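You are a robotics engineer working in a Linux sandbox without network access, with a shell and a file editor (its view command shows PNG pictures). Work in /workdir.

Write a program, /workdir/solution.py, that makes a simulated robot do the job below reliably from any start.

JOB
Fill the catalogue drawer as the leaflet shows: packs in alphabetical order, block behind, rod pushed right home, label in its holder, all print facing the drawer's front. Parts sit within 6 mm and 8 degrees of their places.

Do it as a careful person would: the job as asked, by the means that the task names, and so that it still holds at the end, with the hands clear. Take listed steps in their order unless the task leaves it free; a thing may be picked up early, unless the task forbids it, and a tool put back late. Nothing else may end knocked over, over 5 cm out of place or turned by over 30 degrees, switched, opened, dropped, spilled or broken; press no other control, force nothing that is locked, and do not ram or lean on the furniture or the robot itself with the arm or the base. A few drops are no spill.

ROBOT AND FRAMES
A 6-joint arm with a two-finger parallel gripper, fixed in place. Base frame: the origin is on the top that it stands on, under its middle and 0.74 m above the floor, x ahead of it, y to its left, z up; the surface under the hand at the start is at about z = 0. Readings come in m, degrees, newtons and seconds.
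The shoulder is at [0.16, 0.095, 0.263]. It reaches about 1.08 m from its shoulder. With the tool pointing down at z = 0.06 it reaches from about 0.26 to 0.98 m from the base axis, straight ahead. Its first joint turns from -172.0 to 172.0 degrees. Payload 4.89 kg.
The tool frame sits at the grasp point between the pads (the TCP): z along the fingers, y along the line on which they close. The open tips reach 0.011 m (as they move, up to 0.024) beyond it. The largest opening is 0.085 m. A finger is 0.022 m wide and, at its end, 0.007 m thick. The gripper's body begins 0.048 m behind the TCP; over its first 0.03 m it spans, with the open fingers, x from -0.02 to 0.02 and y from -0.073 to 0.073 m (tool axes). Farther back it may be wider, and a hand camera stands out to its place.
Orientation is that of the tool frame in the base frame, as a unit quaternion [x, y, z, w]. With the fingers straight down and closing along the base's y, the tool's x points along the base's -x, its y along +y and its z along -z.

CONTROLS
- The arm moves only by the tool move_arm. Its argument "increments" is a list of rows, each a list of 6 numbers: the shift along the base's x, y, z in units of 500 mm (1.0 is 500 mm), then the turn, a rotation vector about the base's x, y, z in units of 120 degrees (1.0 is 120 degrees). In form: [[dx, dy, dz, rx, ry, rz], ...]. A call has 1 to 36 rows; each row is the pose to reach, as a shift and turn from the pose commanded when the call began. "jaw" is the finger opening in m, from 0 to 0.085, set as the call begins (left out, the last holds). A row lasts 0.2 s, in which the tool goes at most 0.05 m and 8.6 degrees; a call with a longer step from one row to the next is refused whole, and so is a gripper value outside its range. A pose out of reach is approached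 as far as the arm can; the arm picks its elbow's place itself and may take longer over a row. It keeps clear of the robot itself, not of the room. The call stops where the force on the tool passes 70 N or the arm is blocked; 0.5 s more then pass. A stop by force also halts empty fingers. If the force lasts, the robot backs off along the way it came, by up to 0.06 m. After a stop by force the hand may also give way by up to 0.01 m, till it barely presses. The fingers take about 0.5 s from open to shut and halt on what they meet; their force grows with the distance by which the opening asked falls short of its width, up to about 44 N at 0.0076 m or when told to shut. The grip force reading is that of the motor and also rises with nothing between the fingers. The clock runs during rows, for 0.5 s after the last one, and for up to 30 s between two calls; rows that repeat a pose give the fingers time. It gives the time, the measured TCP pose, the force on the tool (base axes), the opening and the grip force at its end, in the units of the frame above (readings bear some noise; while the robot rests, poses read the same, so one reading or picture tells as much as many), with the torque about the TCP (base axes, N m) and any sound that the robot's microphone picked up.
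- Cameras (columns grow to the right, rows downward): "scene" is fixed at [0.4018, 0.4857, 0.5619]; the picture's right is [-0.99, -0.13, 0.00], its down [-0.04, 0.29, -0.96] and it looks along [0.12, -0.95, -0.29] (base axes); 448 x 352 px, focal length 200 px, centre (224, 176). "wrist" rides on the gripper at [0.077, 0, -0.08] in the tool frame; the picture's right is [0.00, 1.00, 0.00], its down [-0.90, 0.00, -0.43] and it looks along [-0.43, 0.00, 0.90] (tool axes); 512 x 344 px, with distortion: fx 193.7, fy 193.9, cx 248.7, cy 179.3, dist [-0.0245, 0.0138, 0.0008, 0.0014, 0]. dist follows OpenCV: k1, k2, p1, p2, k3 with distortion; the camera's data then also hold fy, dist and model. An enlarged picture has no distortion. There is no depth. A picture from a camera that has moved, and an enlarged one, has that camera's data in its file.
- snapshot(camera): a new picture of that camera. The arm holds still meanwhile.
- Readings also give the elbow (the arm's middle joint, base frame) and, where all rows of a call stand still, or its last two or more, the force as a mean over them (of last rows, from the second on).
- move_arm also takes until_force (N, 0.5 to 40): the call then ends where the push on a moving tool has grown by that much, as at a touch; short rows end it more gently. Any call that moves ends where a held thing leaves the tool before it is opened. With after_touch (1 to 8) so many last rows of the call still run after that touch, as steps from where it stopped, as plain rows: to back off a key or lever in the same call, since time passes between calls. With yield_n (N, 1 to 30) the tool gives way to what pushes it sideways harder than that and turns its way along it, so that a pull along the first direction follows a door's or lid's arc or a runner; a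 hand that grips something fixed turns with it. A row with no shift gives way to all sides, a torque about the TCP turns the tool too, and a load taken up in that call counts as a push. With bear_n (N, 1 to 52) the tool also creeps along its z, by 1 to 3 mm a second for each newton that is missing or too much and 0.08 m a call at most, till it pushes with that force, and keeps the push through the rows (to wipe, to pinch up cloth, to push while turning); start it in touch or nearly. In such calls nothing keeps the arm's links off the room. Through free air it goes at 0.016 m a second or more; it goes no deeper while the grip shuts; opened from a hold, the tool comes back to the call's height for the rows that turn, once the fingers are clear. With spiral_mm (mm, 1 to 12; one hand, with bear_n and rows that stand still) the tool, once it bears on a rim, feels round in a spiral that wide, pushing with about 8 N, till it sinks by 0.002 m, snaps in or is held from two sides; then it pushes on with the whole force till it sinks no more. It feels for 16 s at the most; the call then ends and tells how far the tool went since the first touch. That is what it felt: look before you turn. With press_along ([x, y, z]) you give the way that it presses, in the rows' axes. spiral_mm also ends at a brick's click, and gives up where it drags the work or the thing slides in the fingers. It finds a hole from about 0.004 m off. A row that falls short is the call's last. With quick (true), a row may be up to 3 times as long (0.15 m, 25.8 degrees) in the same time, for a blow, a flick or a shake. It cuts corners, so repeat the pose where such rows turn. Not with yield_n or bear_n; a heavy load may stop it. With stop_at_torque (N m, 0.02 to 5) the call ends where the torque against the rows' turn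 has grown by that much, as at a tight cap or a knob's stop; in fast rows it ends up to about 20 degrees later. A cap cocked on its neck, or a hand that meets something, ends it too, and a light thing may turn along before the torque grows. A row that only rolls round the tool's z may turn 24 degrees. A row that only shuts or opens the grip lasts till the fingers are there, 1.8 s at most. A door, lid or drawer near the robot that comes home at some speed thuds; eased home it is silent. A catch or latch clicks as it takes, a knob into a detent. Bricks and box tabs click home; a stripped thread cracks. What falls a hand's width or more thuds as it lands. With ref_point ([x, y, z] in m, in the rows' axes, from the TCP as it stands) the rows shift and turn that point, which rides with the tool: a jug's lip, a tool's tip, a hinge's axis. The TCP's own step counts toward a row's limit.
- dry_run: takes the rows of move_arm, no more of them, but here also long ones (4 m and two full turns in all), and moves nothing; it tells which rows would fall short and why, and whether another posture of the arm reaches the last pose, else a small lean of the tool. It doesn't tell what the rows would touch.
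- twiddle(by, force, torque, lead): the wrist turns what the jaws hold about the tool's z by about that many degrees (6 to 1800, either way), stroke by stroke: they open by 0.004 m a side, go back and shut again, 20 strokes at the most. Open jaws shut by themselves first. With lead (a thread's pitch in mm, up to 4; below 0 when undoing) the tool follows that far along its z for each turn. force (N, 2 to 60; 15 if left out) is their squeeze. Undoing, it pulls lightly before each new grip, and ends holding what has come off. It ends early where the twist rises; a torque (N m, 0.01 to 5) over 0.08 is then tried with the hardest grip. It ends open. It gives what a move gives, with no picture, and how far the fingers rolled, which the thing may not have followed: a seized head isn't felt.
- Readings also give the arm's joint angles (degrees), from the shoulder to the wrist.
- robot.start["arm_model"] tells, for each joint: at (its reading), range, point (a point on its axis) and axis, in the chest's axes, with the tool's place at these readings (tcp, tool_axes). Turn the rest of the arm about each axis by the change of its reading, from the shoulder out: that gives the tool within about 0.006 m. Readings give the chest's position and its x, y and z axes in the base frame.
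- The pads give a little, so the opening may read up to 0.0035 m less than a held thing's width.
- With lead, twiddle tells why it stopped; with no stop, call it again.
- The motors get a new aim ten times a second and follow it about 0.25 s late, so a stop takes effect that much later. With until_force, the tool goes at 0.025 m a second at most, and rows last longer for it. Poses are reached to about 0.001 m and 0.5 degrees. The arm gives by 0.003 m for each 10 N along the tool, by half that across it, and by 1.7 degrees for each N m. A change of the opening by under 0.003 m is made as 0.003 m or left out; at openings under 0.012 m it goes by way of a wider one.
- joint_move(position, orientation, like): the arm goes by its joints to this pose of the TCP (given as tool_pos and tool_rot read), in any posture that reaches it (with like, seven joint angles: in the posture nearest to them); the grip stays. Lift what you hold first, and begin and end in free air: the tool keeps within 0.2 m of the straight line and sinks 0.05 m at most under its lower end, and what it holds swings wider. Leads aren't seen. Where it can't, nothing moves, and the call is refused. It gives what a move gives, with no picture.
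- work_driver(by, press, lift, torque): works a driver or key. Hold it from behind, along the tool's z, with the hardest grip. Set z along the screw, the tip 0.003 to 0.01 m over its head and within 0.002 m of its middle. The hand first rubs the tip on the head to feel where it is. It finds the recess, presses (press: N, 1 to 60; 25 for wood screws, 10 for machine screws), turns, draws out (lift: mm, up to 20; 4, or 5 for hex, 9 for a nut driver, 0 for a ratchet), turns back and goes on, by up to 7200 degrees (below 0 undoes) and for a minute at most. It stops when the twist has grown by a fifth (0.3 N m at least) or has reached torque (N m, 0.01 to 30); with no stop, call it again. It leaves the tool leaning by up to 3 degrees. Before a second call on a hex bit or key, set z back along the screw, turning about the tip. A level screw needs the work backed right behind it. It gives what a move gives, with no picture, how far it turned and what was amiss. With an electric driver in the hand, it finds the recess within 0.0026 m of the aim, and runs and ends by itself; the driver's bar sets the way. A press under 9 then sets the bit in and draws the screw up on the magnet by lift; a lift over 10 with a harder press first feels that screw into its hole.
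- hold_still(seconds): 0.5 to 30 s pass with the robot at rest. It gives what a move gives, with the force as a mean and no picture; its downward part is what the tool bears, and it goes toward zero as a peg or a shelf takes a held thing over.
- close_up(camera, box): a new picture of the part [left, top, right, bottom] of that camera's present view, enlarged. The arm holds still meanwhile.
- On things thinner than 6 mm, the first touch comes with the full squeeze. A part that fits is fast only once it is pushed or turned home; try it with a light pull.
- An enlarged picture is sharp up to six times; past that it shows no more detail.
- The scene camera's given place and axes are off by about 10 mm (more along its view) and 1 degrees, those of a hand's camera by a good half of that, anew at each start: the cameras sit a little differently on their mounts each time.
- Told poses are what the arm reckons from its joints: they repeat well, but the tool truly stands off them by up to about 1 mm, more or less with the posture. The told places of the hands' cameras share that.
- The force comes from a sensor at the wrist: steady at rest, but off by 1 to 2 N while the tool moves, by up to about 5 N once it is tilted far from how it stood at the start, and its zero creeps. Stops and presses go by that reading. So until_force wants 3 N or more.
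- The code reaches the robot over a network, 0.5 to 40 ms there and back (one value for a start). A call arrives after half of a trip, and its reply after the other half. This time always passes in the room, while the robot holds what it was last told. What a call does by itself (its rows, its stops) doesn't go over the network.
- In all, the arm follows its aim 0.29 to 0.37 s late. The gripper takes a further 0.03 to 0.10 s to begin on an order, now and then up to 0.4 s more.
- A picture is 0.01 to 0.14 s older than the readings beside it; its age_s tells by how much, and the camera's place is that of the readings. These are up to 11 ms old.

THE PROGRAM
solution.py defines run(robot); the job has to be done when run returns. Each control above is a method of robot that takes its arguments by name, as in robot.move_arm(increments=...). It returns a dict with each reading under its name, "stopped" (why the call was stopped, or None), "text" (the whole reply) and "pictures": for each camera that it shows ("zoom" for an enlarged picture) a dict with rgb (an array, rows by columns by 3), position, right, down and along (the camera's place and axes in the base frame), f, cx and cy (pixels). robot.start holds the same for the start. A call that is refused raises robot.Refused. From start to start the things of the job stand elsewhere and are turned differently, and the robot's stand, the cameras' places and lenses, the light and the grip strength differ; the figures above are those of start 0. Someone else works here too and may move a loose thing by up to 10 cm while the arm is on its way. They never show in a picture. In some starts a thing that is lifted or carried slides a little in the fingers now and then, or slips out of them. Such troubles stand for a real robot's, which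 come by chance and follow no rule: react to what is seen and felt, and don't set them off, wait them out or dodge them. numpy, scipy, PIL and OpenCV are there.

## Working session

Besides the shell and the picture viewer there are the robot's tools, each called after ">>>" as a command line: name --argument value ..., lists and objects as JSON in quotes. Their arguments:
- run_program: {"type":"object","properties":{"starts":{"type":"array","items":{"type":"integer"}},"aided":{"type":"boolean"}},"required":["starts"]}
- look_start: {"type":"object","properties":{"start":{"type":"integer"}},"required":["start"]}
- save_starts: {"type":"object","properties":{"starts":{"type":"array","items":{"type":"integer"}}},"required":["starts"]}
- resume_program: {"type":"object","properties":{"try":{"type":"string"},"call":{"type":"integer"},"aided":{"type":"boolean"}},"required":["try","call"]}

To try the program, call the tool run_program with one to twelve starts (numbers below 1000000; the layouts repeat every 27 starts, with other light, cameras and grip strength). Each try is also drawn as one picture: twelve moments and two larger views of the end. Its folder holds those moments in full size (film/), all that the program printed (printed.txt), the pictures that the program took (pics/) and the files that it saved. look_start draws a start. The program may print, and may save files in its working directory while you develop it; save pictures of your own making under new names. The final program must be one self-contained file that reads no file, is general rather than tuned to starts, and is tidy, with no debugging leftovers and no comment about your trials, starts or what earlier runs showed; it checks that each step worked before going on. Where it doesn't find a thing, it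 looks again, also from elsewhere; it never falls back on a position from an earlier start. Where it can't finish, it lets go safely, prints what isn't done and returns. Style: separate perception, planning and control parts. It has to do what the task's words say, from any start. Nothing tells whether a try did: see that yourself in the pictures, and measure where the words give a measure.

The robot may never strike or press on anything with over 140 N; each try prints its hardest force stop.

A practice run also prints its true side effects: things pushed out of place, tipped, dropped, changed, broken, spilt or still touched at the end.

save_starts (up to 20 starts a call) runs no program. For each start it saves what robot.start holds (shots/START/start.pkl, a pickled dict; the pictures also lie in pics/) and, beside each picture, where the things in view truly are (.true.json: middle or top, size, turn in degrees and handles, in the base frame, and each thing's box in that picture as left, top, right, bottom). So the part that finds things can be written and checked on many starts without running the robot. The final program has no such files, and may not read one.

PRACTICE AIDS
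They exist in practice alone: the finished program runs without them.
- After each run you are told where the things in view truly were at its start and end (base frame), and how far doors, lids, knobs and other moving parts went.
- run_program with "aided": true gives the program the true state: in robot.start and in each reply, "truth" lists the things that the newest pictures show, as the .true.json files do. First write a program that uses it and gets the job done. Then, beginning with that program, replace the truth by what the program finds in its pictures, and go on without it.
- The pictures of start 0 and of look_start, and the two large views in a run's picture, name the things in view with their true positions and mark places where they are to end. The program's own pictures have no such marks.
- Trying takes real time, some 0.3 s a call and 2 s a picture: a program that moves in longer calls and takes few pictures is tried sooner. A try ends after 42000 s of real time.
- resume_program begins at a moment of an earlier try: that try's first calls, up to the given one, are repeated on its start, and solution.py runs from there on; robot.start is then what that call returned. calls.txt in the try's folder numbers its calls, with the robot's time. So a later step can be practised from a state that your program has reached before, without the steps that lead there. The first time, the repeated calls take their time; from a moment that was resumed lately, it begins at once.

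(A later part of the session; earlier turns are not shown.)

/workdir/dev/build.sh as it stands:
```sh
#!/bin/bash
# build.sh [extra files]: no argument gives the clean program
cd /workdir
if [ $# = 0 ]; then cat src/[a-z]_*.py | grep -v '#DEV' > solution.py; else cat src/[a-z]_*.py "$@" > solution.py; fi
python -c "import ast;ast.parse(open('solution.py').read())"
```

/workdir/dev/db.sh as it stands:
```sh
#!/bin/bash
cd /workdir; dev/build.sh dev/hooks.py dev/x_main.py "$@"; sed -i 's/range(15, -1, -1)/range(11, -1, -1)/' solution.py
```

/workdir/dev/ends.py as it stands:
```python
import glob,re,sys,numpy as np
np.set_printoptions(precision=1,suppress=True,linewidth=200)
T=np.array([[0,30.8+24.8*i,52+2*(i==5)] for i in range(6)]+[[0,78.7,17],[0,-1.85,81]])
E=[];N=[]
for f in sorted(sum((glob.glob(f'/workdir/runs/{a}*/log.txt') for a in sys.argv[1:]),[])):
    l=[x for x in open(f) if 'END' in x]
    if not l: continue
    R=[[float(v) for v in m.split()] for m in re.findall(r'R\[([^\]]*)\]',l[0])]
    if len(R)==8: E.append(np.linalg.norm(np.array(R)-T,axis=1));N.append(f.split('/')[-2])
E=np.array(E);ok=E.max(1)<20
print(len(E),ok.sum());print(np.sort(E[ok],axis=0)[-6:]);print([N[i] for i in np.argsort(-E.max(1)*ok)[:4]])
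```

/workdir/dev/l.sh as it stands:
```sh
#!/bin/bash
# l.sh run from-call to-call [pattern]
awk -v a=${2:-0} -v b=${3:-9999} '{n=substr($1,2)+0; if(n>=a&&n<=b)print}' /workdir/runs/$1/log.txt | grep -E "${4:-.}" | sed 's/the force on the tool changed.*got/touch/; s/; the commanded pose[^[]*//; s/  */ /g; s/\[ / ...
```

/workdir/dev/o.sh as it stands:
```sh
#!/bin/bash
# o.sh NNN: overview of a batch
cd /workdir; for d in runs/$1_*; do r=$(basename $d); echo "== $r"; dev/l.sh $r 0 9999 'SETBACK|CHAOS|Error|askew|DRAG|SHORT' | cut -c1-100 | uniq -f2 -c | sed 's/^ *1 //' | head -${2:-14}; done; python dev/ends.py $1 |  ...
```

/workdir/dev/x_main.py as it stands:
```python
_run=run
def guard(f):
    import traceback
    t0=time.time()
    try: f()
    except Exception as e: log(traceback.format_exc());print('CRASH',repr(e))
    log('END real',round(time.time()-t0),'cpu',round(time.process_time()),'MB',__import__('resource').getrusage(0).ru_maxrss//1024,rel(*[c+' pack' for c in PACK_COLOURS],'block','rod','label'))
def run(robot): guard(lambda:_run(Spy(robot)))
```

```bash
cd /workdir && dev/l.sh 078_start208 0 300 'DRAG|SET|accept3|gripped|SHORT|measure' | cut -c1-150 | head -30
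```

```text
[5 403] DRAG [-42.43 42.43 0. ] [-0.5 -0.5 1.2]
[7 409] SHORT 0.0047 0.5 [-37.08 64.4 46.53 120.44 101.7 -128.05] [-37.0, 64.5, 0.0, 46.8, 120.4, 101.7, -128.1] clock: 409.3|tool_pos: [0.8174, -0.46
[27 439] accept3 purple pack [0.68 0.52 0.4 ] [843.18 -473.57 12.21] 6.8 [-0. 1. 0.] T[843. -474. 12.] y7.0 t90
[33 456] gripped purple pack 0.0753 [0.2 -0.4 -0.1] [-0.24 -0.26 -0.82 0.01 -0.11 0.07]
[34 457] SETDOWN purple pack [0.88 -0.45 0.01] [0. 1. 0.]
[49 483] accept3 purple pack [0.67 0.58 0.4 ] [843.1 -474.13 12.57] -53.1 [0. 1. 0.01] T[843. -474. 12.] y-53.0 t90
[54 498] SETBACK the fingers met something on the way to the purple pack
[76 530] accept3 purple pack [0.73 0.56 0.43] [758.79 -457.82 12.15] -50.7 [-0. 1. 0.01] T[759. -458. 12.] y-51.0 t90
[82 543] gripped purple pack 0.0753 [0.1 0.4 3.1] [0.44 0.06 -0.28 -0.1 0.06 -0.08]
[83 544] SETDOWN purple pack [0.8 -0.47 0.01] [0. 1. 0.]
[84 545] STOP row 2: the held thing left the tool[-0.2, -1.8, 6.6] [0.7662, -0.4541, 0.0476] 0.0
[84 545] SETBACK the purple pack slipped out of the fingers
[85 546] STOP row 4: the held thing left the tool[-0.2, 0.0, 0.0] [0.7656, -0.4534, 0.0574] 0.0
[85 546] SETBACK row 4: the held thing left the tool
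[102 575] accept3 purple pack [0.74 0.55 0.43] [770.89 -450.23 12.47] -49.9 [0. 1. 0.01] T[771. -450. 12.] y-50.0 t90
[117 593] accept3 block [0.79] [786.33 -306.82 47.4 ] 0.2 T[786. -307. 48.] y-180.0 t0
[123 608] gripped purple pack 0.0753 [-0.6 0. 0.9] [0.36 0.01 -0.4 0.21 -0.1 0.09]
[124 609] SETDOWN purple pack [0.85 -0.47 0.01] [0. 1. 0.]
[125 612] STOP row 9: the held thing left the tool[0.0, 0.3, 8.6] [0.7991, -0.4684, 0.0477] 0.0076
[125 612] SETBACK the purple pack slipped out of the fingers
[126 614] SHORT 0.0069 0.2 [-41.09 62.86 37.38 100.38 90.22 -150.88] [-41.1, 62.9, 0.0, 38.3, 101.4, 90.2, -151.1] clock: 614.4|tool_pos: [0.7982, -0.
[126 614] SETBACK the arm fell short
[142 637] accept3 purple pack [0.76 0.57 0.45] [772.71 -472.74 12.3 ] -67.3 [-0. 1. 0.01] T[773. -473. 12.] y-67.0 t90
[157 656] accept3 block [0.8] [786.34 -306.77 47.63] -179.7 T[786. -307. 48.] y-180.0 t0
[163 672] gripped purple pack 0.0753 [0.3 -1. -0.4] [0.12 -0.02 -0.27 0.02 -0.2 -0.04]
[164 673] SETDOWN purple pack [0.76 -0.52 0.06] [-1. 0. 0.]
[185 716] accept3 purple pack [0.72 0.54 0.47] [773.21 -472.51 62.39] 58.1 [-1. -0. 0.] T[773. -472. 63.] y0.0 t90
[195 735] gripped purple pack 0.0241 [0.5 -0.3 0.5] [-0.38 -0.23 -0.24 0.07 0.11 -0.05]
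[211 765] measure purple pack 0.7 [-1.66 -0.57 0.04 0. 0. -0.22] R[-2.2 129.7 52. ] y0.0 t0
```

```bash
cd /workdir && dev/db.sh; rm -rf dev/src_v5; cp -r src dev/src_v5
```

```text
(no output)
```

>>> run_program --starts '[214,215,216,217,218,219,220,221]' --aided true

```text
start 214: the program ran to its end; ended at 622 s after 341 calls; force stops 0; side effects: none; picture: runs/079_start214/film.png
truly, at the start (base frame, m): oak catalogue drawer middle [0.319, 0.449, 0.048], turned -123.0 degrees; red card pack middle [0.289, 0.169, 0.046], turned -115.0 degrees; yellow card pack middle [0.099, 0.885, 0.046], turned -106.0 degrees; green card pack middle [0.43, 0.741, 0.046], turned -108.0 degrees; blue card pack middle [0.147, 0.712, 0.046], turned -57.0 degrees; purple card pack middle [0.244, 0.867, 0.046], turned 106.0 degrees; follower block middle [0.328, 0.636, 0.048], turned -175.0 degrees; brass card rod middle [0.106, 0.282, 0.02], turned -23.0 degrees; drawer label middle [0.453, 0.141, 0.022], turned -110.0 degrees; rod rest middle [0.106, 0.281, 0.012], turned -113.0 degrees
truly, at the end (base frame, m): oak catalogue drawer middle [0.321, 0.447, 0.048], turned -122.0 degrees; red card pack middle [0.284, 0.471, 0.052], turned -122.0 degrees; yellow card pack middle [0.303, 0.457, 0.052], turned -122.0 degrees; green card pack middle [0.324, 0.445, 0.052], turned -122.0 degrees; blue card pack middle [0.347, 0.43, 0.052], turned -122.0 degrees; purple card pack middle [0.368, 0.418, 0.052], turned -122.0 degrees; follower block middle [0.388, 0.405, 0.054], turned 58.0 degrees; brass card rod middle [0.322, 0.447, 0.017], turned -122.0 degrees; drawer label middle [0.253, 0.489, 0.081], turned -121.0 degrees; rod rest middle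 [0.105, 0.282, 0.012], turned -113.0 degrees; catalogue leaflet middle [0.58, 0.407, 0.133], turned -93.0 degrees
The drawer is filled.

start 215: the program ran to its end; ended at 658 s after 368 calls; force stops 0; side effects: none; picture: runs/079_start215/film.png
truly, at the start (base frame, m): oak catalogue drawer middle [0.528, -0.287, 0.048], turned 83.0 degrees; red card pack middle [0.27, -0.359, 0.046], turned 149.0 degrees; yellow card pack middle [0.946, -0.189, 0.046], turned 174.0 degrees; green card pack middle [0.747, -0.414, 0.046], turned -152.0 degrees; blue card pack middle [0.749, -0.097, 0.046], turned -141.0 degrees; purple card pack middle [0.957, -0.334, 0.046], turned -172.0 degrees; follower block middle [0.783, -0.313, 0.048], turned 173.0 degrees; brass card rod middle [0.306, -0.149, 0.02], turned -88.0 degrees; drawer label middle [0.115, -0.339, 0.022], turned 179.0 degrees
truly, at the end (base frame, m): oak catalogue drawer middle [0.524, -0.286, 0.048], turned 83.0 degrees; red card pack middle [0.569, -0.291, 0.052], turned 83.0 degrees; yellow card pack middle [0.545, -0.288, 0.052], turned 83.0 degrees; green card pack middle [0.521, -0.287, 0.052], turned 83.0 degrees; blue card pack middle [0.497, -0.282, 0.052], turned 83.0 degrees; purple card pack middle [0.473, -0.28, 0.052], turned 83.0 degrees; follower block middle [0.449, -0.277, 0.054], turned 83.0 degrees; brass card rod middle [0.523, -0.286, 0.017], turned 83.0 degrees; drawer label middle [0.602, -0.296, 0.081], turned 83.0 degrees; catalogue leaflet middle [0.591, -0.61, 0.133], turned -177.0 degrees
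The drawer is filled.

start 216: the program ran to its end; ended at 640 s after 365 calls; force stops 0; side effects: none; picture: runs/079_start216/film.png
truly, at the start (base frame, m): oak catalogue drawer middle [0.544, -0.336, 0.048], turned -92.0 degrees; red card pack middle [0.288, -0.414, 0.046], turned -53.0 degrees; yellow card pack middle [0.765, -0.104, 0.046], turned 139.0 degrees; green card pack middle [0.744, -0.415, 0.046], turned -21.0 degrees; blue card pack middle [0.766, -0.223, 0.046], turned 147.0 degrees; purple card pack middle [0.955, -0.332, 0.046], turned -156.0 degrees; follower block middle [0.779, -0.309, 0.048], turned 177.0 degrees; brass card rod middle [0.254, -0.103, 0.02], turned -85.0 degrees; drawer label middle [0.151, -0.313, 0.022], turned -149.0 degrees; rod rest middle [0.254, -0.103, 0.012], turned -175.0 degrees; catalogue leaflet middle [0.567, -0.581, 0.133], turned 176.0 degrees
truly, at the end (base frame, m): oak catalogue drawer middle [0.545, -0.336, 0.048], turned -92.0 degrees; red card pack middle [0.5, -0.336, 0.052], turned -92.0 degrees; yellow card pack middle [0.524, -0.337, 0.052], turned -92.0 degrees; green card pack middle [0.548, -0.336, 0.052], turned -92.0 degrees; blue card pack middle [0.572, -0.338, 0.052], turned -92.0 degrees; purple card pack middle [0.598, -0.338, 0.052], turned -92.0 degrees; follower block middle [0.622, -0.338, 0.054], turned 88.0 degrees; brass card rod middle [0.546, -0.337, 0.017], turned -92.0 degrees; drawer label middle [0.466, -0.334, 0.081], turned -92.0 degrees; catalogue leaflet middle [0.567, -0.581, 0.133], turned 176.0 degrees; slotted label stand middle [0.151, -0.313, 0.007], turned -149.0 degrees
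The drawer is filled.

start 217: the program ran to its end; ended at 722 s after 397 calls; force stops 0; side effects: none; picture: runs/079_start217/film.png
truly, at the start (base frame, m): oak catalogue drawer middle [0.293, 0.511, 0.048], turned 8.0 degrees; red card pack middle [0.317, 0.22, 0.046], turned -64.0 degrees; yellow card pack middle [0.197, 0.859, 0.046], turned -7.0 degrees; green card pack middle [0.409, 0.775, 0.046], turned -78.0 degrees; blue card pack middle [0.106, 0.659, 0.046], turned -111.0 degrees; purple card pack middle [0.327, 0.892, 0.046], turned -97.0 degrees; follower block middle [0.271, 0.741, 0.048], turned -85.0 degrees; brass card rod middle [0.173, 0.178, 0.02], turned -34.0 degrees; drawer label middle [0.497, 0.12, 0.022], turned -89.0 degrees; catalogue leaflet middle [0.576, 0.387, 0.133], turned -84.0 degrees; slotted label stand middle [0.497, 0.12, 0.007], turned -89.0 degrees; rod rest middle [0.173, 0.178, 0.012], turned -124.0 degrees
truly, at the end (base frame, m): oak catalogue drawer middle [0.293, 0.511, 0.048], turned 8.0 degrees; red card pack middle [0.298, 0.465, 0.052], turned 8.0 degrees; yellow card pack middle [0.295, 0.489, 0.052], turned 8.0 degrees; green card pack middle [0.292, 0.513, 0.052], turned 8.0 degrees; blue card pack middle [0.289, 0.537, 0.052], turned 8.0 degrees; purple card pack middle [0.286, 0.564, 0.052], turned 8.0 degrees; follower block middle [0.282, 0.588, 0.054], turned -172.0 degrees; brass card rod middle [0.293, 0.511, 0.017], turned 8.0 degrees; drawer label middle [0.304, 0.432, 0.081], turned 8.0 degrees; catalogue leaflet middle [0.576, 0.387, 0.133], turned -84.0 degrees; slotted label stand middle [0.497, 0.12, 0.007], turned -89.0 degrees; rod rest middle [0.172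, 0.178, 0.012], turned -123.0 degrees
The drawer is filled.

start 218: the program ran to its end; ended at 656 s after 366 calls; force stops 0; side effects: none; picture: runs/079_start218/film.png
truly, at the start (base frame, m): oak catalogue drawer middle [0.547, -0.306, 0.048], turned 124.0 degrees; red card pack middle [0.351, -0.339, 0.046], turned -123.0 degrees; yellow card pack middle [0.898, -0.101, 0.046], turned -121.0 degrees; green card pack middle [0.833, -0.442, 0.046], turned 10.0 degrees; blue card pack middle [0.782, -0.228, 0.046], turned 163.0 degrees; purple card pack middle [0.913, -0.356, 0.046], turned -155.0 degrees; follower block middle [0.755, -0.328, 0.048], turned -137.0 degrees; brass card rod middle [0.38, -0.117, 0.02], turned -62.0 degrees; drawer label middle [0.106, -0.279, 0.022], turned 162.0 degrees; catalogue leaflet middle [0.524, -0.601, 0.133], turned 178.0 degrees
truly, at the end (base frame, m): oak catalogue drawer middle [0.545, -0.307, 0.048], turned 124.0 degrees; red card pack middle [0.584, -0.282, 0.052], turned 124.0 degrees; yellow card pack middle [0.563, -0.294, 0.052], turned 124.0 degrees; green card pack middle [0.542, -0.309, 0.052], turned 124.0 degrees; blue card pack middle [0.522, -0.323, 0.052], turned 124.0 degrees; purple card pack middle [0.502, -0.336, 0.052], turned 124.0 degrees; follower block middle [0.482, -0.349, 0.054], turned -56.0 degrees; brass card rod middle [0.544, -0.308, 0.017], turned 124.0 degrees; drawer label middle [0.611, -0.263, 0.081], turned 124.0 degrees; rod rest middle [0.379, -0.118, 0.012], turned -152.0 degrees; catalogue leaflet middle [0.524, -0.601, 0.133], turned 178.0 degrees
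The drawer is filled.

start 219: the program ran to its end; ended at 967 s after 529 calls; force stops 0; side effects: none; picture: runs/079_start219/film.png
truly, at the start (base frame, m): oak catalogue drawer middle [0.552, -0.314, 0.048], turned 23.0 degrees; red card pack middle [0.322, -0.293, 0.046], turned -135.0 degrees; yellow card pack middle [0.893, -0.103, 0.046], turned -149.0 degrees; green card pack middle [0.748, -0.428, 0.046], turned 21.0 degrees; blue card pack middle [0.669, -0.117, 0.046], turned 122.0 degrees; purple card pack middle [0.924, -0.442, 0.046], turned 76.0 degrees; follower block middle [0.794, -0.241, 0.048], turned 179.0 degrees; brass card rod middle [0.37, -0.124, 0.02], turned -99.0 degrees; drawer label middle [0.218, -0.274, 0.022], turned -173.0 degrees
truly, at the end (base frame, m): oak catalogue drawer middle [0.551, -0.316, 0.048], turned 24.0 degrees; red card pack middle [0.569, -0.357, 0.052], turned 24.0 degrees; yellow card pack middle [0.559, -0.333, 0.052], turned 24.0 degrees; green card pack middle [0.548, -0.309, 0.052], turned 24.0 degrees; blue card pack middle [0.538, -0.288, 0.052], turned 24.0 degrees; purple card pack middle [0.527, -0.266, 0.052], turned 24.0 degrees; follower block middle [0.518, -0.244, 0.054], turned -156.0 degrees; brass card rod middle [0.55, -0.315, 0.017], turned 24.0 degrees; drawer label middle [0.583, -0.389, 0.081], turned 24.0 degrees; catalogue leaflet middle [0.475, -0.606, 0.133], turned 179.0 degrees
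The drawer is filled.

start 220: the program ran to its end; ended at 673 s after 376 calls; force stops 0; side effects: none; picture: runs/079_start220/film.png
truly, at the start (base frame, m): oak catalogue drawer middle [0.178, 0.38, 0.048], turned 82.0 degrees; red card pack middle [0.35, 0.226, 0.046], turned -60.0 degrees; yellow card pack middle [0.156, 0.778, 0.046], turned 119.0 degrees; green card pack middle [0.327, 0.681, 0.046], turned -89.0 degrees; blue card pack middle [0.048, 0.563, 0.046], turned -139.0 degrees; purple card pack middle [0.376, 0.702, 0.046], turned -95.0 degrees; follower block middle [0.254, 0.609, 0.048], turned -65.0 degrees; brass card rod middle [0.217, 0.135, 0.02], turned -12.0 degrees; drawer label middle [0.328, 0.104, 0.022], turned -87.0 degrees; catalogue leaflet middle [0.551, 0.428, 0.133], turned -82.0 degrees; slotted label stand middle [0.328, 0.104, 0.007], turned -87.0 degrees; rod rest middle [0.216, 0.135, 0.012], turned -102.0 degrees
truly, at the end (base frame, m): oak catalogue drawer middle [0.176, 0.38, 0.048], turned 68.0 degrees; red card pack middle [0.219, 0.363, 0.052], turned 68.0 degrees; yellow card pack middle [0.197, 0.372, 0.052], turned 68.0 degrees; green card pack middle [0.173, 0.38, 0.052], turned 68.0 degrees; blue card pack middle [0.15, 0.39, 0.052], turned 68.0 degrees; purple card pack middle [0.128, 0.4, 0.052], turned 68.0 degrees; follower block middle [0.106, 0.409, 0.054], turned -112.0 degrees; brass card rod middle [0.175, 0.381, 0.017], turned 68.0 degrees; drawer label middle [0.249, 0.35, 0.081], turned 68.0 degrees; rod rest middle [0.215, 0.135, 0.012], turned -102.0 degrees; slotted label stand middle [0.328, 0.103, 0.007], turned -88.0 degrees; catalogue leaflet middle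 [0.551, 0.428, 0.133], turned -82.0 degrees
The drawer is filled.

start 221: the program ran to its end; ended at 788 s after 439 calls; force stops 0; side effects: none; picture: runs/079_start221/film.png
truly, at the start (base frame, m): oak catalogue drawer middle [0.33, 0.431, 0.048], turned 92.0 degrees; red card pack middle [0.268, 0.101, 0.046], turned -82.0 degrees; yellow card pack middle [0.23, 0.744, 0.046], turned 92.0 degrees; green card pack middle [0.4, 0.654, 0.046], turned -101.0 degrees; blue card pack middle [0.22, 0.558, 0.046], turned 165.0 degrees; purple card pack middle [0.281, 0.826, 0.046], turned 90.0 degrees; follower block middle [0.323, 0.611, 0.048], turned -83.0 degrees; brass card rod middle [0.154, 0.182, 0.02], turned -38.0 degrees; drawer label middle [0.476, 0.1, 0.022], turned -72.0 degrees; slotted label stand middle [0.476, 0.1, 0.007], turned -72.0 degrees; rod rest middle [0.154, 0.181, 0.012], turned -128.0 degrees
truly, at the end (base frame, m): oak catalogue drawer middle [0.331, 0.43, 0.048], turned 93.0 degrees; red card pack middle [0.377, 0.433, 0.052], turned 93.0 degrees; yellow card pack middle [0.353, 0.432, 0.052], turned 93.0 degrees; green card pack middle [0.329, 0.43, 0.052], turned 93.0 degrees; blue card pack middle [0.305, 0.43, 0.052], turned 93.0 degrees; purple card pack middle [0.276, 0.428, 0.052], turned 93.0 degrees; follower block middle [0.251, 0.428, 0.054], turned -87.0 degrees; brass card rod middle [0.33, 0.43, 0.017], turned 93.0 degrees; drawer label middle [0.411, 0.434, 0.081], turned 93.0 degrees; catalogue leaflet middle [0.59, 0.491, 0.133], turned -103.0 degrees; slotted label stand middle [0.476, 0.1, 0.007], turned -72.0 degrees
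The drawer is filled.
```

```bash
cd /workdir; dev/o.sh 079 12
```

```text
== 079_start214
== 079_start215
== 079_start216
== 079_start217
== 079_start218
== 079_start219
[169 294] SETBACK the purple pack slipped out of the fingers
[191 343] DRAG [-56.38 20.52 0. ] [0. -0.6 1. ]
[193 350] SHORT 0.0036 0.4 [-29.45 67.62 48.33 142.74 104.66 -153.03] [-29.5, 67.7, 0.0, 48.4, 142.6
[219 407] DRAG [-57.96 15.53 0. ] [0.7 -0.7 1.6]
[221 414] SHORT 0.0045 0.5 [-32.54 61.93 52.89 128.65 96.94 -153.16] [-32.6, 62.1, 0.0, 53.0, 128.5,
[314 586] SETBACK the purple pack cannot be picked up where it lies
== 079_start220
== 079_start221
[147 261] SETBACK the blue pack slipped out of the fingers
8 8
 [2.9 3.3 4.9 3.6 3.5 3.6 1.  1. ]]
['079_start219', '079_start214', '079_start221', '079_start216']
```

```bash
cd /workdir && ls && cat dev/build.sh && wc -l src/*.py && grep -n "def close_up_packs" -A40 src/f_job.py
```

```text
dev
pics
runs
shots
solution.py
src
start0
#!/bin/bash
# build.sh [extra files]: no argument gives the clean program
cd /workdir
if [ $# = 0 ]; then cat src/[a-z]_*.py | grep -v '#DEV' > solution.py; else cat src/[a-z]_*.py "$@" > solution.py; fi
python -c "import ast;ast.parse(open('solution.py').read())"
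   122 src/a_head.py
   357 src/b_shapes.py
   489 src/c_vision.py
   548 src/d_plan.py
   421 src/e_control.py
   477 src/f_job.py
  2414 total
325:    def close_up_packs(self):
326-        """The rod takes the packs along; moving the block forward brings them back to their places."""
327-        arm, world, drawer = self.arm, self.world, self.world.drawer
328-        for slack in np.array([1.5, 2.5, 3.5, 4.5]) * MM:
329-            self.scout.view_drawer(drawer.shape.middle)
330-            first, last = (self.scout.measure(world.packs[rank], slot(rank), IN_SLOT) for rank in (0, 4))
331-            if first is None or last is None:
332-                raise Setback("the packs are not to be seen in the drawer", drawer)
333-            if first[1, 3] < 4 * MM:
334-                return
335-            world.block.pose = drawer.pose @ slot(4) @ shift(y=last[1, 3] + PACK_THICKNESS)
336-            grip = self.hands.take_hold(world.block, follower_grips())
337-            arm.feel([frame(position=-(first[1, 3] + slack) * drawer.pose[:3, 1]) @ arm.aim], 9, 0.004)
338-            log('closed', arm.force @ drawer.pose[:3, :3], arm.gap)  #DEV
339-            self.hands.let_go(grip.opening)
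340-            self.scout.view_drawer(drawer.shape.middle)
341-            self.push_rod()
342-        raise Setback("the packs stand too far back")
343-
344-    def insert_label(self):
345-        arm, label, drawer = self.arm, self.world.label, self.world.drawer
346-        course, grips = label_course(), label_grips() if abs(label.pose[2, 1]) < 0.25 else lying_label_grips()
347-        for back in np.array([0, 0, 1, -1]) * MM:
348-            self.bring(label, grips, course)
349-            if self.label_enters([shift(y=back) @ step for step in course]):
350-                self.hands.let_go(arm.grip.width + 8 * MM)
351-                self.world.filed.append(label)
352-                arm.move([shift(z=0.02) @ arm.aim], 0.03)
353-                return
354-            arm.move([shift(z=0.025) @ arm.aim], 0.02)
355-        self.hands.put_aside()
356-        raise Setback("the label does not go into its holder", drawer, label)
357-
358-    def label_enters(self, course):
359-        """Takes the held label along its course by touch. Returns whether it went into the holder."""
360-        arm, label, axes = self.arm, self.world.label, self.world.drawer.pose[:3, :3]
361-        arm.move(self.aimed(course)[:1], 0.05)
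362-        if arm.feel(self.aimed(course)[1:2], 3.5, 0.006):
363-            arm.in_hand = inverse(arm.pose) @ shift(z=FRONT_HEIGHT - label.pose[2, 3]) @ label.pose
364-        log('stood', (label.pose[2, 3] - FRONT_HEIGHT) * 1000)  #DEV
365-        over, dipped, at_back, past_side, level, inside = self.aimed(course)[2:]
```

```bash
cd /workdir && cat src/a_head.py src/b_shapes.py
```

```text
"""Fill a catalogue drawer: five card packs, the follower block, the rod, the label.

Parts of this file: geometry, shapes, perception, planning, control, the job.
Lengths are in metres and angles in degrees; a pose is a 4 x 4 matrix.
"""
import contextlib
import copy
import functools
import itertools

import cv2
import numpy as np
from scipy.spatial import ConvexHull
from scipy.spatial.transform import Rotation

MM = 0.001
UP = np.array([0.0, 0.0, 1.0])


class Setback(Exception):
    """A step did not work; it may be tried again once the things in doubt have been found anew."""

    def __init__(self, reason, *in_doubt):
        super().__init__(reason)
        self.in_doubt = in_doubt


# ============================================================================
# Geometry
# ============================================================================

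def frame(rotation=None, position=(0.0, 0.0, 0.0)):
    pose = np.eye(4)
    if rotation is not None:
        pose[:3, :3] = rotation
    pose[:3, 3] = position
    return pose


def shift(x=0.0, y=0.0, z=0.0):
    return frame(position=(x, y, z))


def turn(axis, degrees):
    i, j = {"x": (1, 2), "y": (2, 0), "z": (0, 1)}[axis]
    c, s = np.cos(np.radians(degrees)), np.sin(np.radians(degrees))
    pose = np.eye(4)
    pose[i, i], pose[i, j], pose[j, i], pose[j, j] = c, -s, s, c
    return pose


def inverse(pose):
    return np.linalg.inv(pose)


def apply(pose, points):
    return np.asarray(points) @ pose[:3, :3].T + pose[:3, 3]


def from_twist(twist):
    """Pose of a shift (m) and a rotation vector (radians)."""
    return frame(cv2.Rodrigues(np.array(twist[3:], float))[0], twist[:3])


def to_twist(pose):
    return np.r_[pose[:3, 3], Rotation.from_matrix(pose[:3, :3]).as_rotvec()]


def adjoint(pose):
    """Carries a small twist from the pose's own frame to its parent's."""
    rotation = pose[:3, :3]
    lever = np.cross(np.eye(3), pose[:3, 3]) @ rotation
    return np.block([[rotation, lever], [np.zeros((3, 3)), rotation]])


def apart(first, second):
    """Distance and angle between two poses."""
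    chord = np.linalg.norm(first[:3, :3] - second[:3, :3]) / np.sqrt(8)
    return np.linalg.norm(first[:3, 3] - second[:3, 3]), 2 * np.degrees(np.arcsin(min(chord, 1.0)))


def blend(first, second, share):
    twist = to_twist(inverse(first) @ second)
    return first @ from_twist(twist * share)


def bearing(vector):
    return np.degrees(np.arctan2(vector[1], vector[0]))


def wrap(degrees):
    return (degrees + 180.0) % 360.0 - 180.0


def unit(vector):
    return np.asarray(vector) / (np.linalg.norm(vector, axis=-1, keepdims=True) + 1e-12)


def about(pivot, move):
    """The move, carried out in the pivot's frame."""
    return pivot @ move @ inverse(pivot)


def upright(pose):
    """The pose set level on the table."""
    return shift(*pose[:2, 3]) @ turn("z", bearing(pose[:3, 0]))


DOWN = turn("y", 180)


class Boxes:
    """Solid boxes, given as pairs of a pose and the (low, high) corners of boxes in it."""

    def __init__(self, solids):
        self.backs = np.array([inverse(pose @ frame(position=box.mean(0))) for pose, boxes in solids for box in boxes])
        self.halves = np.vstack([(boxes[:, 1] - boxes[:, 0]) / 2 for _, boxes in solids])

    def distances(self, points):
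        """From each point to the nearest box; below zero inside it."""
        beyond = np.abs(self.backs[:, :3, :3] @ points.T + self.backs[:, :3, 3:]) - self.halves[..., None]
        return (np.sqrt((beyond.clip(0) ** 2).sum(1)) + beyond.max(1).clip(None, 0)).min(0)


# ============================================================================
# Shapes. Drawn in millimetres: x is the long side, print faces -y, z is up.
# ============================================================================

class Shape:
    """Solid boxes, outline points and coloured surface spots of a rigid thing."""

    def __init__(self, spacing):
        self.spacing = spacing
        self.solids = np.zeros((0, 2, 3))
        self.points, self.tangents = np.zeros((0, 3)), np.zeros((0, 3))
        self.radii, self.glossy = np.zeros(0), np.zeros(0, bool)
        self.spots, self.materials, self.is_sheet = np.zeros((0, 3)), [], False

    def line(self, start, end, radii=(0, 0), glossy=False, spacing=None):
        start, end = np.array(start, float), np.array(end, float)
        count = max(1, round(np.linalg.norm(end - start) / (spacing or self.spacing)))
        share = (np.arange(count) + 0.5) / count
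        self.points = np.vstack([self.points, (start + np.outer(share, end - start)) * MM])
        self.tangents = np.vstack([self.tangents, np.tile(unit(end - start), (count, 1))])
        self.radii = np.r_[self.radii, (radii[0] + share * (radii[1] - radii[0])) * MM]
        self.glossy = np.r_[self.glossy, np.full(count, glossy)]

    def path(self, *corners, **style):
        for start, end in zip(corners, corners[1:]):
            self.line(start, end, **style)

    def solid(self, xs, ys, zs):
        self.solids = np.vstack([self.solids, [np.sort(np.array([xs, ys, zs], float)).T * MM]])
        return self

    def box(self, xs, ys, zs, **style):
        self.solid(xs, ys, zs)
        for i, j in itertools.product((0, 1), repeat=2):
            self.line((xs[0], ys[i], zs[j]), (xs[1], ys[i], zs[j]), **style)
            self.line((xs[i], ys[0], zs[j]), (xs[i], ys[1], zs[j]), **style)
            self.line((xs[i], ys[j], zs[0]), (xs[i], ys[j], zs[1]), **style)

    def ring(self, y, z, radius, count=10):
        angles = np.linspace(0, 2 * np.pi, count + 1)
        radius /= np.cos(np.pi / count)
        self.path(*[(radius * np.cos(a), y, z + radius * np.sin(a)) for a in angles], spacing=4 * radius)

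    def barrel(self, start, end, first, last, spacing=None):
        """Both flanks of a round brass piece with these radii at its ends."""
        for side in (-1, 1):
            self.line(start, end, (side * first, side * last), True, spacing)

    def paint(self, material, xs, ys, zs):
        spots = np.array(list(itertools.product(xs, ys, zs))) * MM
        self.spots = np.vstack([self.spots, spots])
        self.materials += [material] * len(spots)

    @property
    def corners(self):
        return np.array(list(itertools.product(*zip(self.solids[:, 0].min(0), self.solids[:, 1].max(0)))))

    @property
    def middle(self):
        return self.corners.mean(0)

    @property
    def radius(self):
        return np.linalg.norm(self.corners[0] - self.middle)


PACK_COLOURS = ("red", "yellow", "green", "blue", "purple")  # A-D, E-H, I-M, N-R, S-Z
PACK_THICKNESS, PACK_HEIGHT, BLOCK_HEIGHT = 24 * MM, 76 * MM, 96 * MM
FLOOR, INNER_FRONT, INNER_BACK, FRONT_HEIGHT = 6 * MM, 18 * MM, 169.3 * MM, 96 * MM
HOLE_HEIGHT, HOLDER_SEAT, HOLDER_MIDDLE = 17 * MM, 65 * MM, -1.85 * MM
ROD_HALF, KNOB_LENGTH, LABEL_WIDTH, LABEL_HEIGHT = 97 * MM, 18 * MM, 58 * MM, 32 * MM


def tab_place(rank):
    """The tab on the front cover steps to the right with the pack's rank in the alphabet."""
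    return (25 * rank - 50) * MM


def pack_shape(rank):
    shape, colour, tab = Shape(4), PACK_COLOURS[rank], tab_place(rank) / MM
    shape.box((-62.5, 62.5), (-12, 12), (0, 76))
    shape.solid((tab - 12.4, tab + 12.4), (-12, -9.8), (75, 92))
    for y in (-12, -9.8):
        shape.path((tab - 12.4, y, 76), (tab - 12.4, y, 92), (tab + 12.4, y, 92), (tab + 12.4, y, 76))
    for side in (-1, 1):
        y = side * 10.5
        shape.path((-62.5, y, 0), (-62.5, y, 76), (62.5, y, 76), (62.5, y, 0))
        shape.ring(side * 12, 11, 4, 8)
    for z in (27, 31):
        shape.path((-62.6, -12, z), (62.6, -12, z), (62.6, 12, z), (-62.6, 12, z), (-62.6, -12, z), spacing=8)
    shape.path((-27.7, -12, 38.7), (27.7, -12, 38.7), (27.7, -12, 68.8), (-27.7, -12, 68.8), (-27.7, -12, 38.7))
    shape.paint("cards", range(-56, 57, 14), (-4, 4), [76])
    shape.paint("cards", (-62.5, 62.5), [0], (15, 45, 65))
    shape.paint(colour, (-55, -40, 40, 55), (-12, 12), (15, 42, 55, 68))
    shape.paint(colour, (-24, 24), [12], (43, 50, 57, 64))
    shape.paint("paper", (-24, 24), [-12], (43, 50, 57, 64))
    shape.paint(colour, (tab - 6, tab + 6), [-9.8], (81, 87))
    return shape


def block_shape():
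    shape = Shape(4)
    shape.box((-62.5, 62.5), (-12, 12), (0, 52))
    shape.box((-15.8, 15.8), (-8.6, 8.6), (52, 95.6), glossy=True)
    shape.paint("walnut", (-55, -42, -28, 28, 42, 55), (-5, 5), [52])
    shape.paint("walnut", range(-54, 55, 27), (-12, 12), (20, 42))
    shape.paint("brass", (-9, 0, 9), [0], [96])
    shape.paint("brass", (-8, 8), (-9, 9), (62, 74, 86))
    shape.paint("brass", (-16, 16), [0], (62, 74, 86))
    return shape


def drawer_shape():
    """The origin is at the foot of the front's outer face."""
    shape = Shape(6)
    shape.box((-76, 76), (0, 18), (0, 96), spacing=4)
    shape.box((-65, 65), (169.3, 177.3), (0, 58))
    shape.solid((-66, 66), (17, 170), (0, 5.5))
    shape.path((-65, 18, 5.5), (65, 18, 5.5), (65, 169.3, 5.5), (-65, 169.3, 5.5), (-65, 18, 5.5), spacing=12)
    shape.box((-30, 30), (-5.4, 0), (61, 65))
    for side in (-1, 1):
        shape.box((side * 65, side * 72), (18, 177.3), (0, 58))
        shape.box((side * 30, side * 34), (-5.4, 0), (65, 95), spacing=4)
        shape.box((side * 25, side * 30), (-5.4, -3.7), (65, 94))
    shape.solid((-8, 8), (-22, -12), (40, 56))
    shape.ring(-19, 48, 10, 12)
    shape.ring(-0.2, 17, 7, 12)
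    shape.ring(-0.2, 17, 3.15, 8)
    shape.paint("front", range(-66, 67, 12), [9], [96])
    shape.paint("front", (-64, -48, 48, 64), [0], (25, 50, 75))
    shape.paint("front", (-50, -20, 20, 50), [18], (65, 85))
    shape.paint("oak", (-68.5, 68.5), range(30, 170, 25), [58])
    shape.paint("oak", range(-50, 51, 25), [173.3], [58])
    shape.paint("oak", (-35, 0, 35), (55, 95, 135), [6])
    shape.paint("brass", (-3, 3), [-17], [57.5])
    return shape


def rod_shape():
    """The point is at +x, the knob at -x."""
    shape = Shape(2.5)
    for wide, high in ((5.5, 5.5), (7.3, 3), (3, 7.3)):
        shape.solid((-95, -81), (-wide, wide), (-high, high))
    shape.solid((-97, -79), (-4, 4), (-4, 4))
    shape.solid((-79, 96.5), (-0.4, 0.4), (-0.4, 0.4))
    shape.barrel((-95, 0, 0), (-81, 0, 0), 8, 8, 1.2)
    shape.barrel((-76, 0, 0), (92, 0, 0), 2.36, 2.36, 3.5)
    shape.barrel((92, 0, 0), (97, 0, 0), 2.36, 0.75, 0.6)
    for x, radius in ((-97, 6), (-95, 8), (-81, 8), (-79, 6)):
        shape.path(*[(x, radius * np.cos(a), radius * np.sin(a)) for a in np.linspace(0, 2 * np.pi, 21)], glossy=True)
    shape.paint("brass", range(-70, 93, 12), [0], [0.5])
    shape.paint("brass", (-93, -90.5, -88, -85.5, -83), (-4.5, 4.5), [6])
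    shape.paint("no brass", (83, 86, 89, 92), (-5.5, 5.5), [0])
    return shape


def rest_shape():
    shape = Shape(4)
    shape.box((-70, 70), (-17, 17), (0, 6))
    for end in (-1, 1):
        shape.solid((end * 60, end * 67), (-9, 9), (6, 17.4))
        for side in (-1, 1):
            shape.box((end * 60, end * 67), (side * 3.2, side * 9), (6, 23))
    shape.paint("brown", range(-54, 55, 18), (-11, 11), [6])
    return shape


def label_shape():
    shape = Shape(2)
    shape.is_sheet = True
    shape.box((-29, 29), (-1, 1), (0, 32))
    shape.line((-29, -1, 26), (29, -1, 26))
    shape.paint("pale", range(-26, 27, 13), [0], [32])
    shape.paint("paper", (-26, 26), (-1, 1), (10, 15, 20))
    shape.paint("paper", range(-24, 25, 12), (-1, 1), (3.5, 23))
    shape.paint("paper", range(-24, 25, 8), [1], [29])
    shape.paint("red", range(-24, 25, 8), [-1], [29])
    return shape


def stand_shape():
    shape = Shape(3)
    shape.box((-24, 24), (-16, 16), (0, 5.5))
    for side in (-1, 1):
        shape.box((-24, 24), (side * 1.3, side * 9), (5.5, 12.7))
    shape.paint("brown", (-18, -6, 6, 18), (-12, 12), [5.5])
    shape.paint("brown", (-18, -6, 6, 18), (-6, 6), [12.7])
    return shape


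def leaflet_shape():
    """The sheet lies in z = 0; the solid also stands for the easel under it."""
    shape = Shape(12).solid((-210, 210), (0, 305), (-190, 0))
    shape.path((-210, 0, 0), (210, 0, 0), (210, 305, 0), (-210, 305, 0), (-210, 0, 0))
    shape.paint("paper", range(-200, 201, 50), (8, 85, 160, 240, 290), [0])
    return shape


def tip_reach(gap):
    """How far the fingertips stand beyond the TCP at this opening."""
    return np.sqrt(0.0571 ** 2 - (gap / 2 - 0.0058) ** 2) - 0.0328


def hand_shape(gap):
    """The gripper in the tool frame, with the edges of its pads."""
    shape, half, tip = Shape(1.5), gap / 2 / MM + 0.2, tip_reach(gap) / MM
    for side in (-1, 1):
        shape.solid((-11, 11), (side * half, side * (half + 6.7)), (tip - 37.5, tip))
        shape.solid((-8, 8), (side * (half + 6), side * (half + 15)), (tip - 45, tip - 5))
        shape.solid((-20, 20), (side * (half + 2), side * (half + 36)), (-75, tip - 38))
        shape.solid((-20, 20), (side * min(half + 2, half / 2 + 4), side * 74), (-90, tip - 55))
        shape.line((-11, side * half, tip - 36), (-11, side * half, tip - 4))
        shape.line((-8, side * half, tip - 0.2), (8, side * half, tip - 0.2), spacing=0.8)
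        shape.line((11, side * (half + 1.55), tip - 30), (11, side * (half + 1.55), tip - 4))
        shape.line((11, side * (half + 6.7), tip - 30), (11, side * (half + 6.7), tip - 4))
    return shape.solid((-20, 20), (-30, 30), (-90, -57))


FLAT = (shift(z=12 * MM) @ turn("x", 90), shift(z=12 * MM) @ turn("x", -90))
ON_END = (shift(z=62.5 * MM) @ turn("y", 90), shift(z=62.5 * MM) @ turn("y", -90))
FACE_UP, FACE_DOWN = shift(z=MM) @ turn("x", -90), shift(z=MM) @ turn("x", 90)
ALL_SLANTS = tuple(turn("x", lean) @ turn("z", spin) for lean in range(0, 181, 18) for spin in
                   np.linspace(0, 360, max(1, 4 * round(5 * np.sin(np.radians(lean)))), endpoint=False))


def half_turns(height):
    return tuple(about(shift(z=height / 2), turn(axis, 180)) for axis in "xyz")


class Thing:
    """A named thing, and where it was last seen.

    stances and fallen are the ways in which it rests on the table, slants those in which it may
    lie against something; lookalikes are the turns that leave most of its outline as it is, and
    rivals the things that it may be mistaken for.
    """

    def __init__(self, name, shape, marks, stances=(np.eye(4),), fallen=(), slants=(), lookalikes=(), enough=0.4):
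        self.name, self.shape, self.marks, self.stances, self.fallen = name, shape, marks, stances, fallen
        self.slants, self.lookalikes, self.enough = slants, lookalikes, enough
        self.pose = self.holder = self.lost_at = None
        self.rivals = []

    @property
    def middle(self):
        return apply(self.pose, self.shape.middle)

    @property
    def is_in_holder(self):
        if self.holder is None or self.holder.pose is None:
            return False
        distance, angle = apart(self.pose, self.holder.pose @ self.stances[0])
        return distance < 8 * MM and abs(angle - 90) > 85

    def lose(self):
        """Forgets the pose, all but the place on the table."""
        if self.pose is not None:
            self.lost_at, self.pose = self.middle * (1, 1, 0), None


class World:
    """Everything on the table that the job is about."""

    def __init__(self):
        self.drawer = Thing("drawer", drawer_shape(), ("front", "oak"), enough=0.3)
        self.packs = [Thing(f"{colour} pack", pack_shape(rank), (colour, colour, "cards"), fallen=FLAT + ON_END,
                            slants=ALL_SLANTS, lookalikes=half_turns(PACK_HEIGHT))
                      for rank, colour in enumerate(PACK_COLOURS)]
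        self.block = Thing("block", block_shape(), ("walnut", "brass"), fallen=(FLAT[0], ON_END[0]), slants=ALL_SLANTS)
        self.rod = Thing("rod", rod_shape(), ("brass",), (shift(z=20 * MM), shift(z=5.3 * MM) @ turn("y", 1.85)),
                         slants=[turn("y", pitch) for pitch in range(-48, 49, 6)], enough=0.33)
        self.rest = Thing("rod rest", rest_shape(), ("brown",))
        self.label = Thing("label", label_shape(), ("paper",), (shift(z=6 * MM), FACE_UP),
                           (FACE_DOWN, np.eye(4), half_turns(LABEL_HEIGHT)[0]), ALL_SLANTS)
        self.stand = Thing("label stand", stand_shape(), ("brown",))
        self.leaflet = Thing("leaflet", leaflet_shape(), ("paper", "paper", "walnut"), (turn("x", 60),))
        self.plinth = Thing("robot stand", Shape(10).solid((-153, 153), (-218, 132), (83, 104)), ())
        self.plinth.shape.solid((-5, 125), (-65, 65), (100, 330))
        self.plinth.pose = np.eye(4)
        self.loose = [*self.packs, self.block, self.rest, self.rod, self.stand, self.label]
        self.things = [self.drawer, self.leaflet, self.plinth, *self.loose]
        self.rod.holder, self.label.holder = self.rest, self.stand
        for pack in self.packs:
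            pack.rivals = [other for other in self.packs if other is not pack]
        self.filed, self.table = [], None

    @property
    def rod_depth(self):
        """How far the rod's point is past the face of the drawer's front."""
        return apply(inverse(self.drawer.pose) @ self.rod.pose, (ROD_HALF, 0, 0))[1]

    def put(self, thing, pose):
        """Notes a new pose; the drawer takes its contents along."""
        if thing is self.drawer:
            for part in self.filed:
                part.pose = pose @ inverse(thing.pose) @ part.pose
        thing.pose = pose

    def with_(self, thing):
        """The thing and those that it lies in or holds."""
        for group in ([self.drawer, *self.filed], [self.rod, self.rest], [self.label, self.stand]):
            if thing in group:
                return group
        return [thing]

    def loose_near(self, place):
        return [thing for thing in self.loose if thing.pose is not None and thing not in self.filed
                and np.linalg.norm(thing.middle - place) < thing.shape.radius + 0.11]

    def solids(self, *but):
        return [(thing.pose, thing.shape.solids) for thing in self.things
                if thing.pose is not None and thing not in but]

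    def figure(self, thing):
        """The thing's shape and the solids that may hide it; the drawer's contents count as its own."""
        contents, shape = self.filed if thing is self.drawer else [], copy.copy(thing.shape)
        for part in contents:
            boxes = np.sort(apply(inverse(thing.pose) @ part.pose, part.shape.solids), axis=1)
            shape.solids = np.vstack([shape.solids, boxes])
        return shape, self.solids(thing, *contents)

    def bounds(self):
        """The pole on the robot's stand, a ceiling for the arm, and the wall, which runs roughly along the leaflet."""
        bounds = [(np.eye(4), np.array([[[-0.095, -0.175, 0], [-0.085, -0.165, 1.5]], [[-2, -2, 0.92], [2, 2, 2]]]))]
        if self.leaflet.pose is not None:
            wall = [[[-half, back, 0], [half, 0.8, 2]] for half, back in ((0.4, 0.19), (0.6, 0.25), (2, 0.33))]
            bounds.append((upright(self.leaflet.pose), np.array(wall)))
        return bounds

    def in_work_area(self, places, margin=0.2):
        """Before the arm and in its reach, round the things of the job, and neither on nor behind the leaflet."""
        inside = (np.linalg.norm(places[..., :2], axis=-1) < 1.2) & (places[..., 0] > -0.12)
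        if self.drawer.pose is not None:
            inside &= np.linalg.norm(places - self.drawer.middle, axis=-1) < 0.75
        if self.leaflet.pose is not None:
            local = apply(inverse(upright(self.leaflet.pose)), places)
            inside &= local[..., 1] < np.where(np.abs(local[..., 0]) < 0.22, -0.012, 0.15)
        if self.table is not None:
            inside &= (places[..., :2] @ self.table[:, :2].T + self.table[:, 2]).max(-1) < margin
        return inside

    def mark_table(self):
        """The table is known to reach at least as far as things stand on it."""
        self.table = ConvexHull([thing.middle[:2] for thing in self.things if thing.pose is not None]).equations

    def is_plausible(self, thing, pose):
        """The leaflet faces the drawer; all else lies in the work area, on something and not inside it."""
        if thing is self.leaflet:
            return apply(inverse(upright(pose)), self.drawer.middle)[1] < 0
        points, others = apply(pose, thing.shape.points), Boxes(self.figure(thing)[1])
        gaps = others.distances(points) - np.abs(thing.shape.radii)
        core = others.distances(apply(pose, thing.shape.solids.mean(1)))[0]
        borne = points[:, 2].min() < 4.5 * MM or gaps.min() < 8 * MM or thing.holder and thing.holder.pose is None
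        return (borne and np.mean(gaps < -0.5 * MM) < 0.2 and core > -2 * MM and points[:, 2].min() > -6 * MM
                and self.in_work_area(apply(pose, thing.shape.middle)))
```

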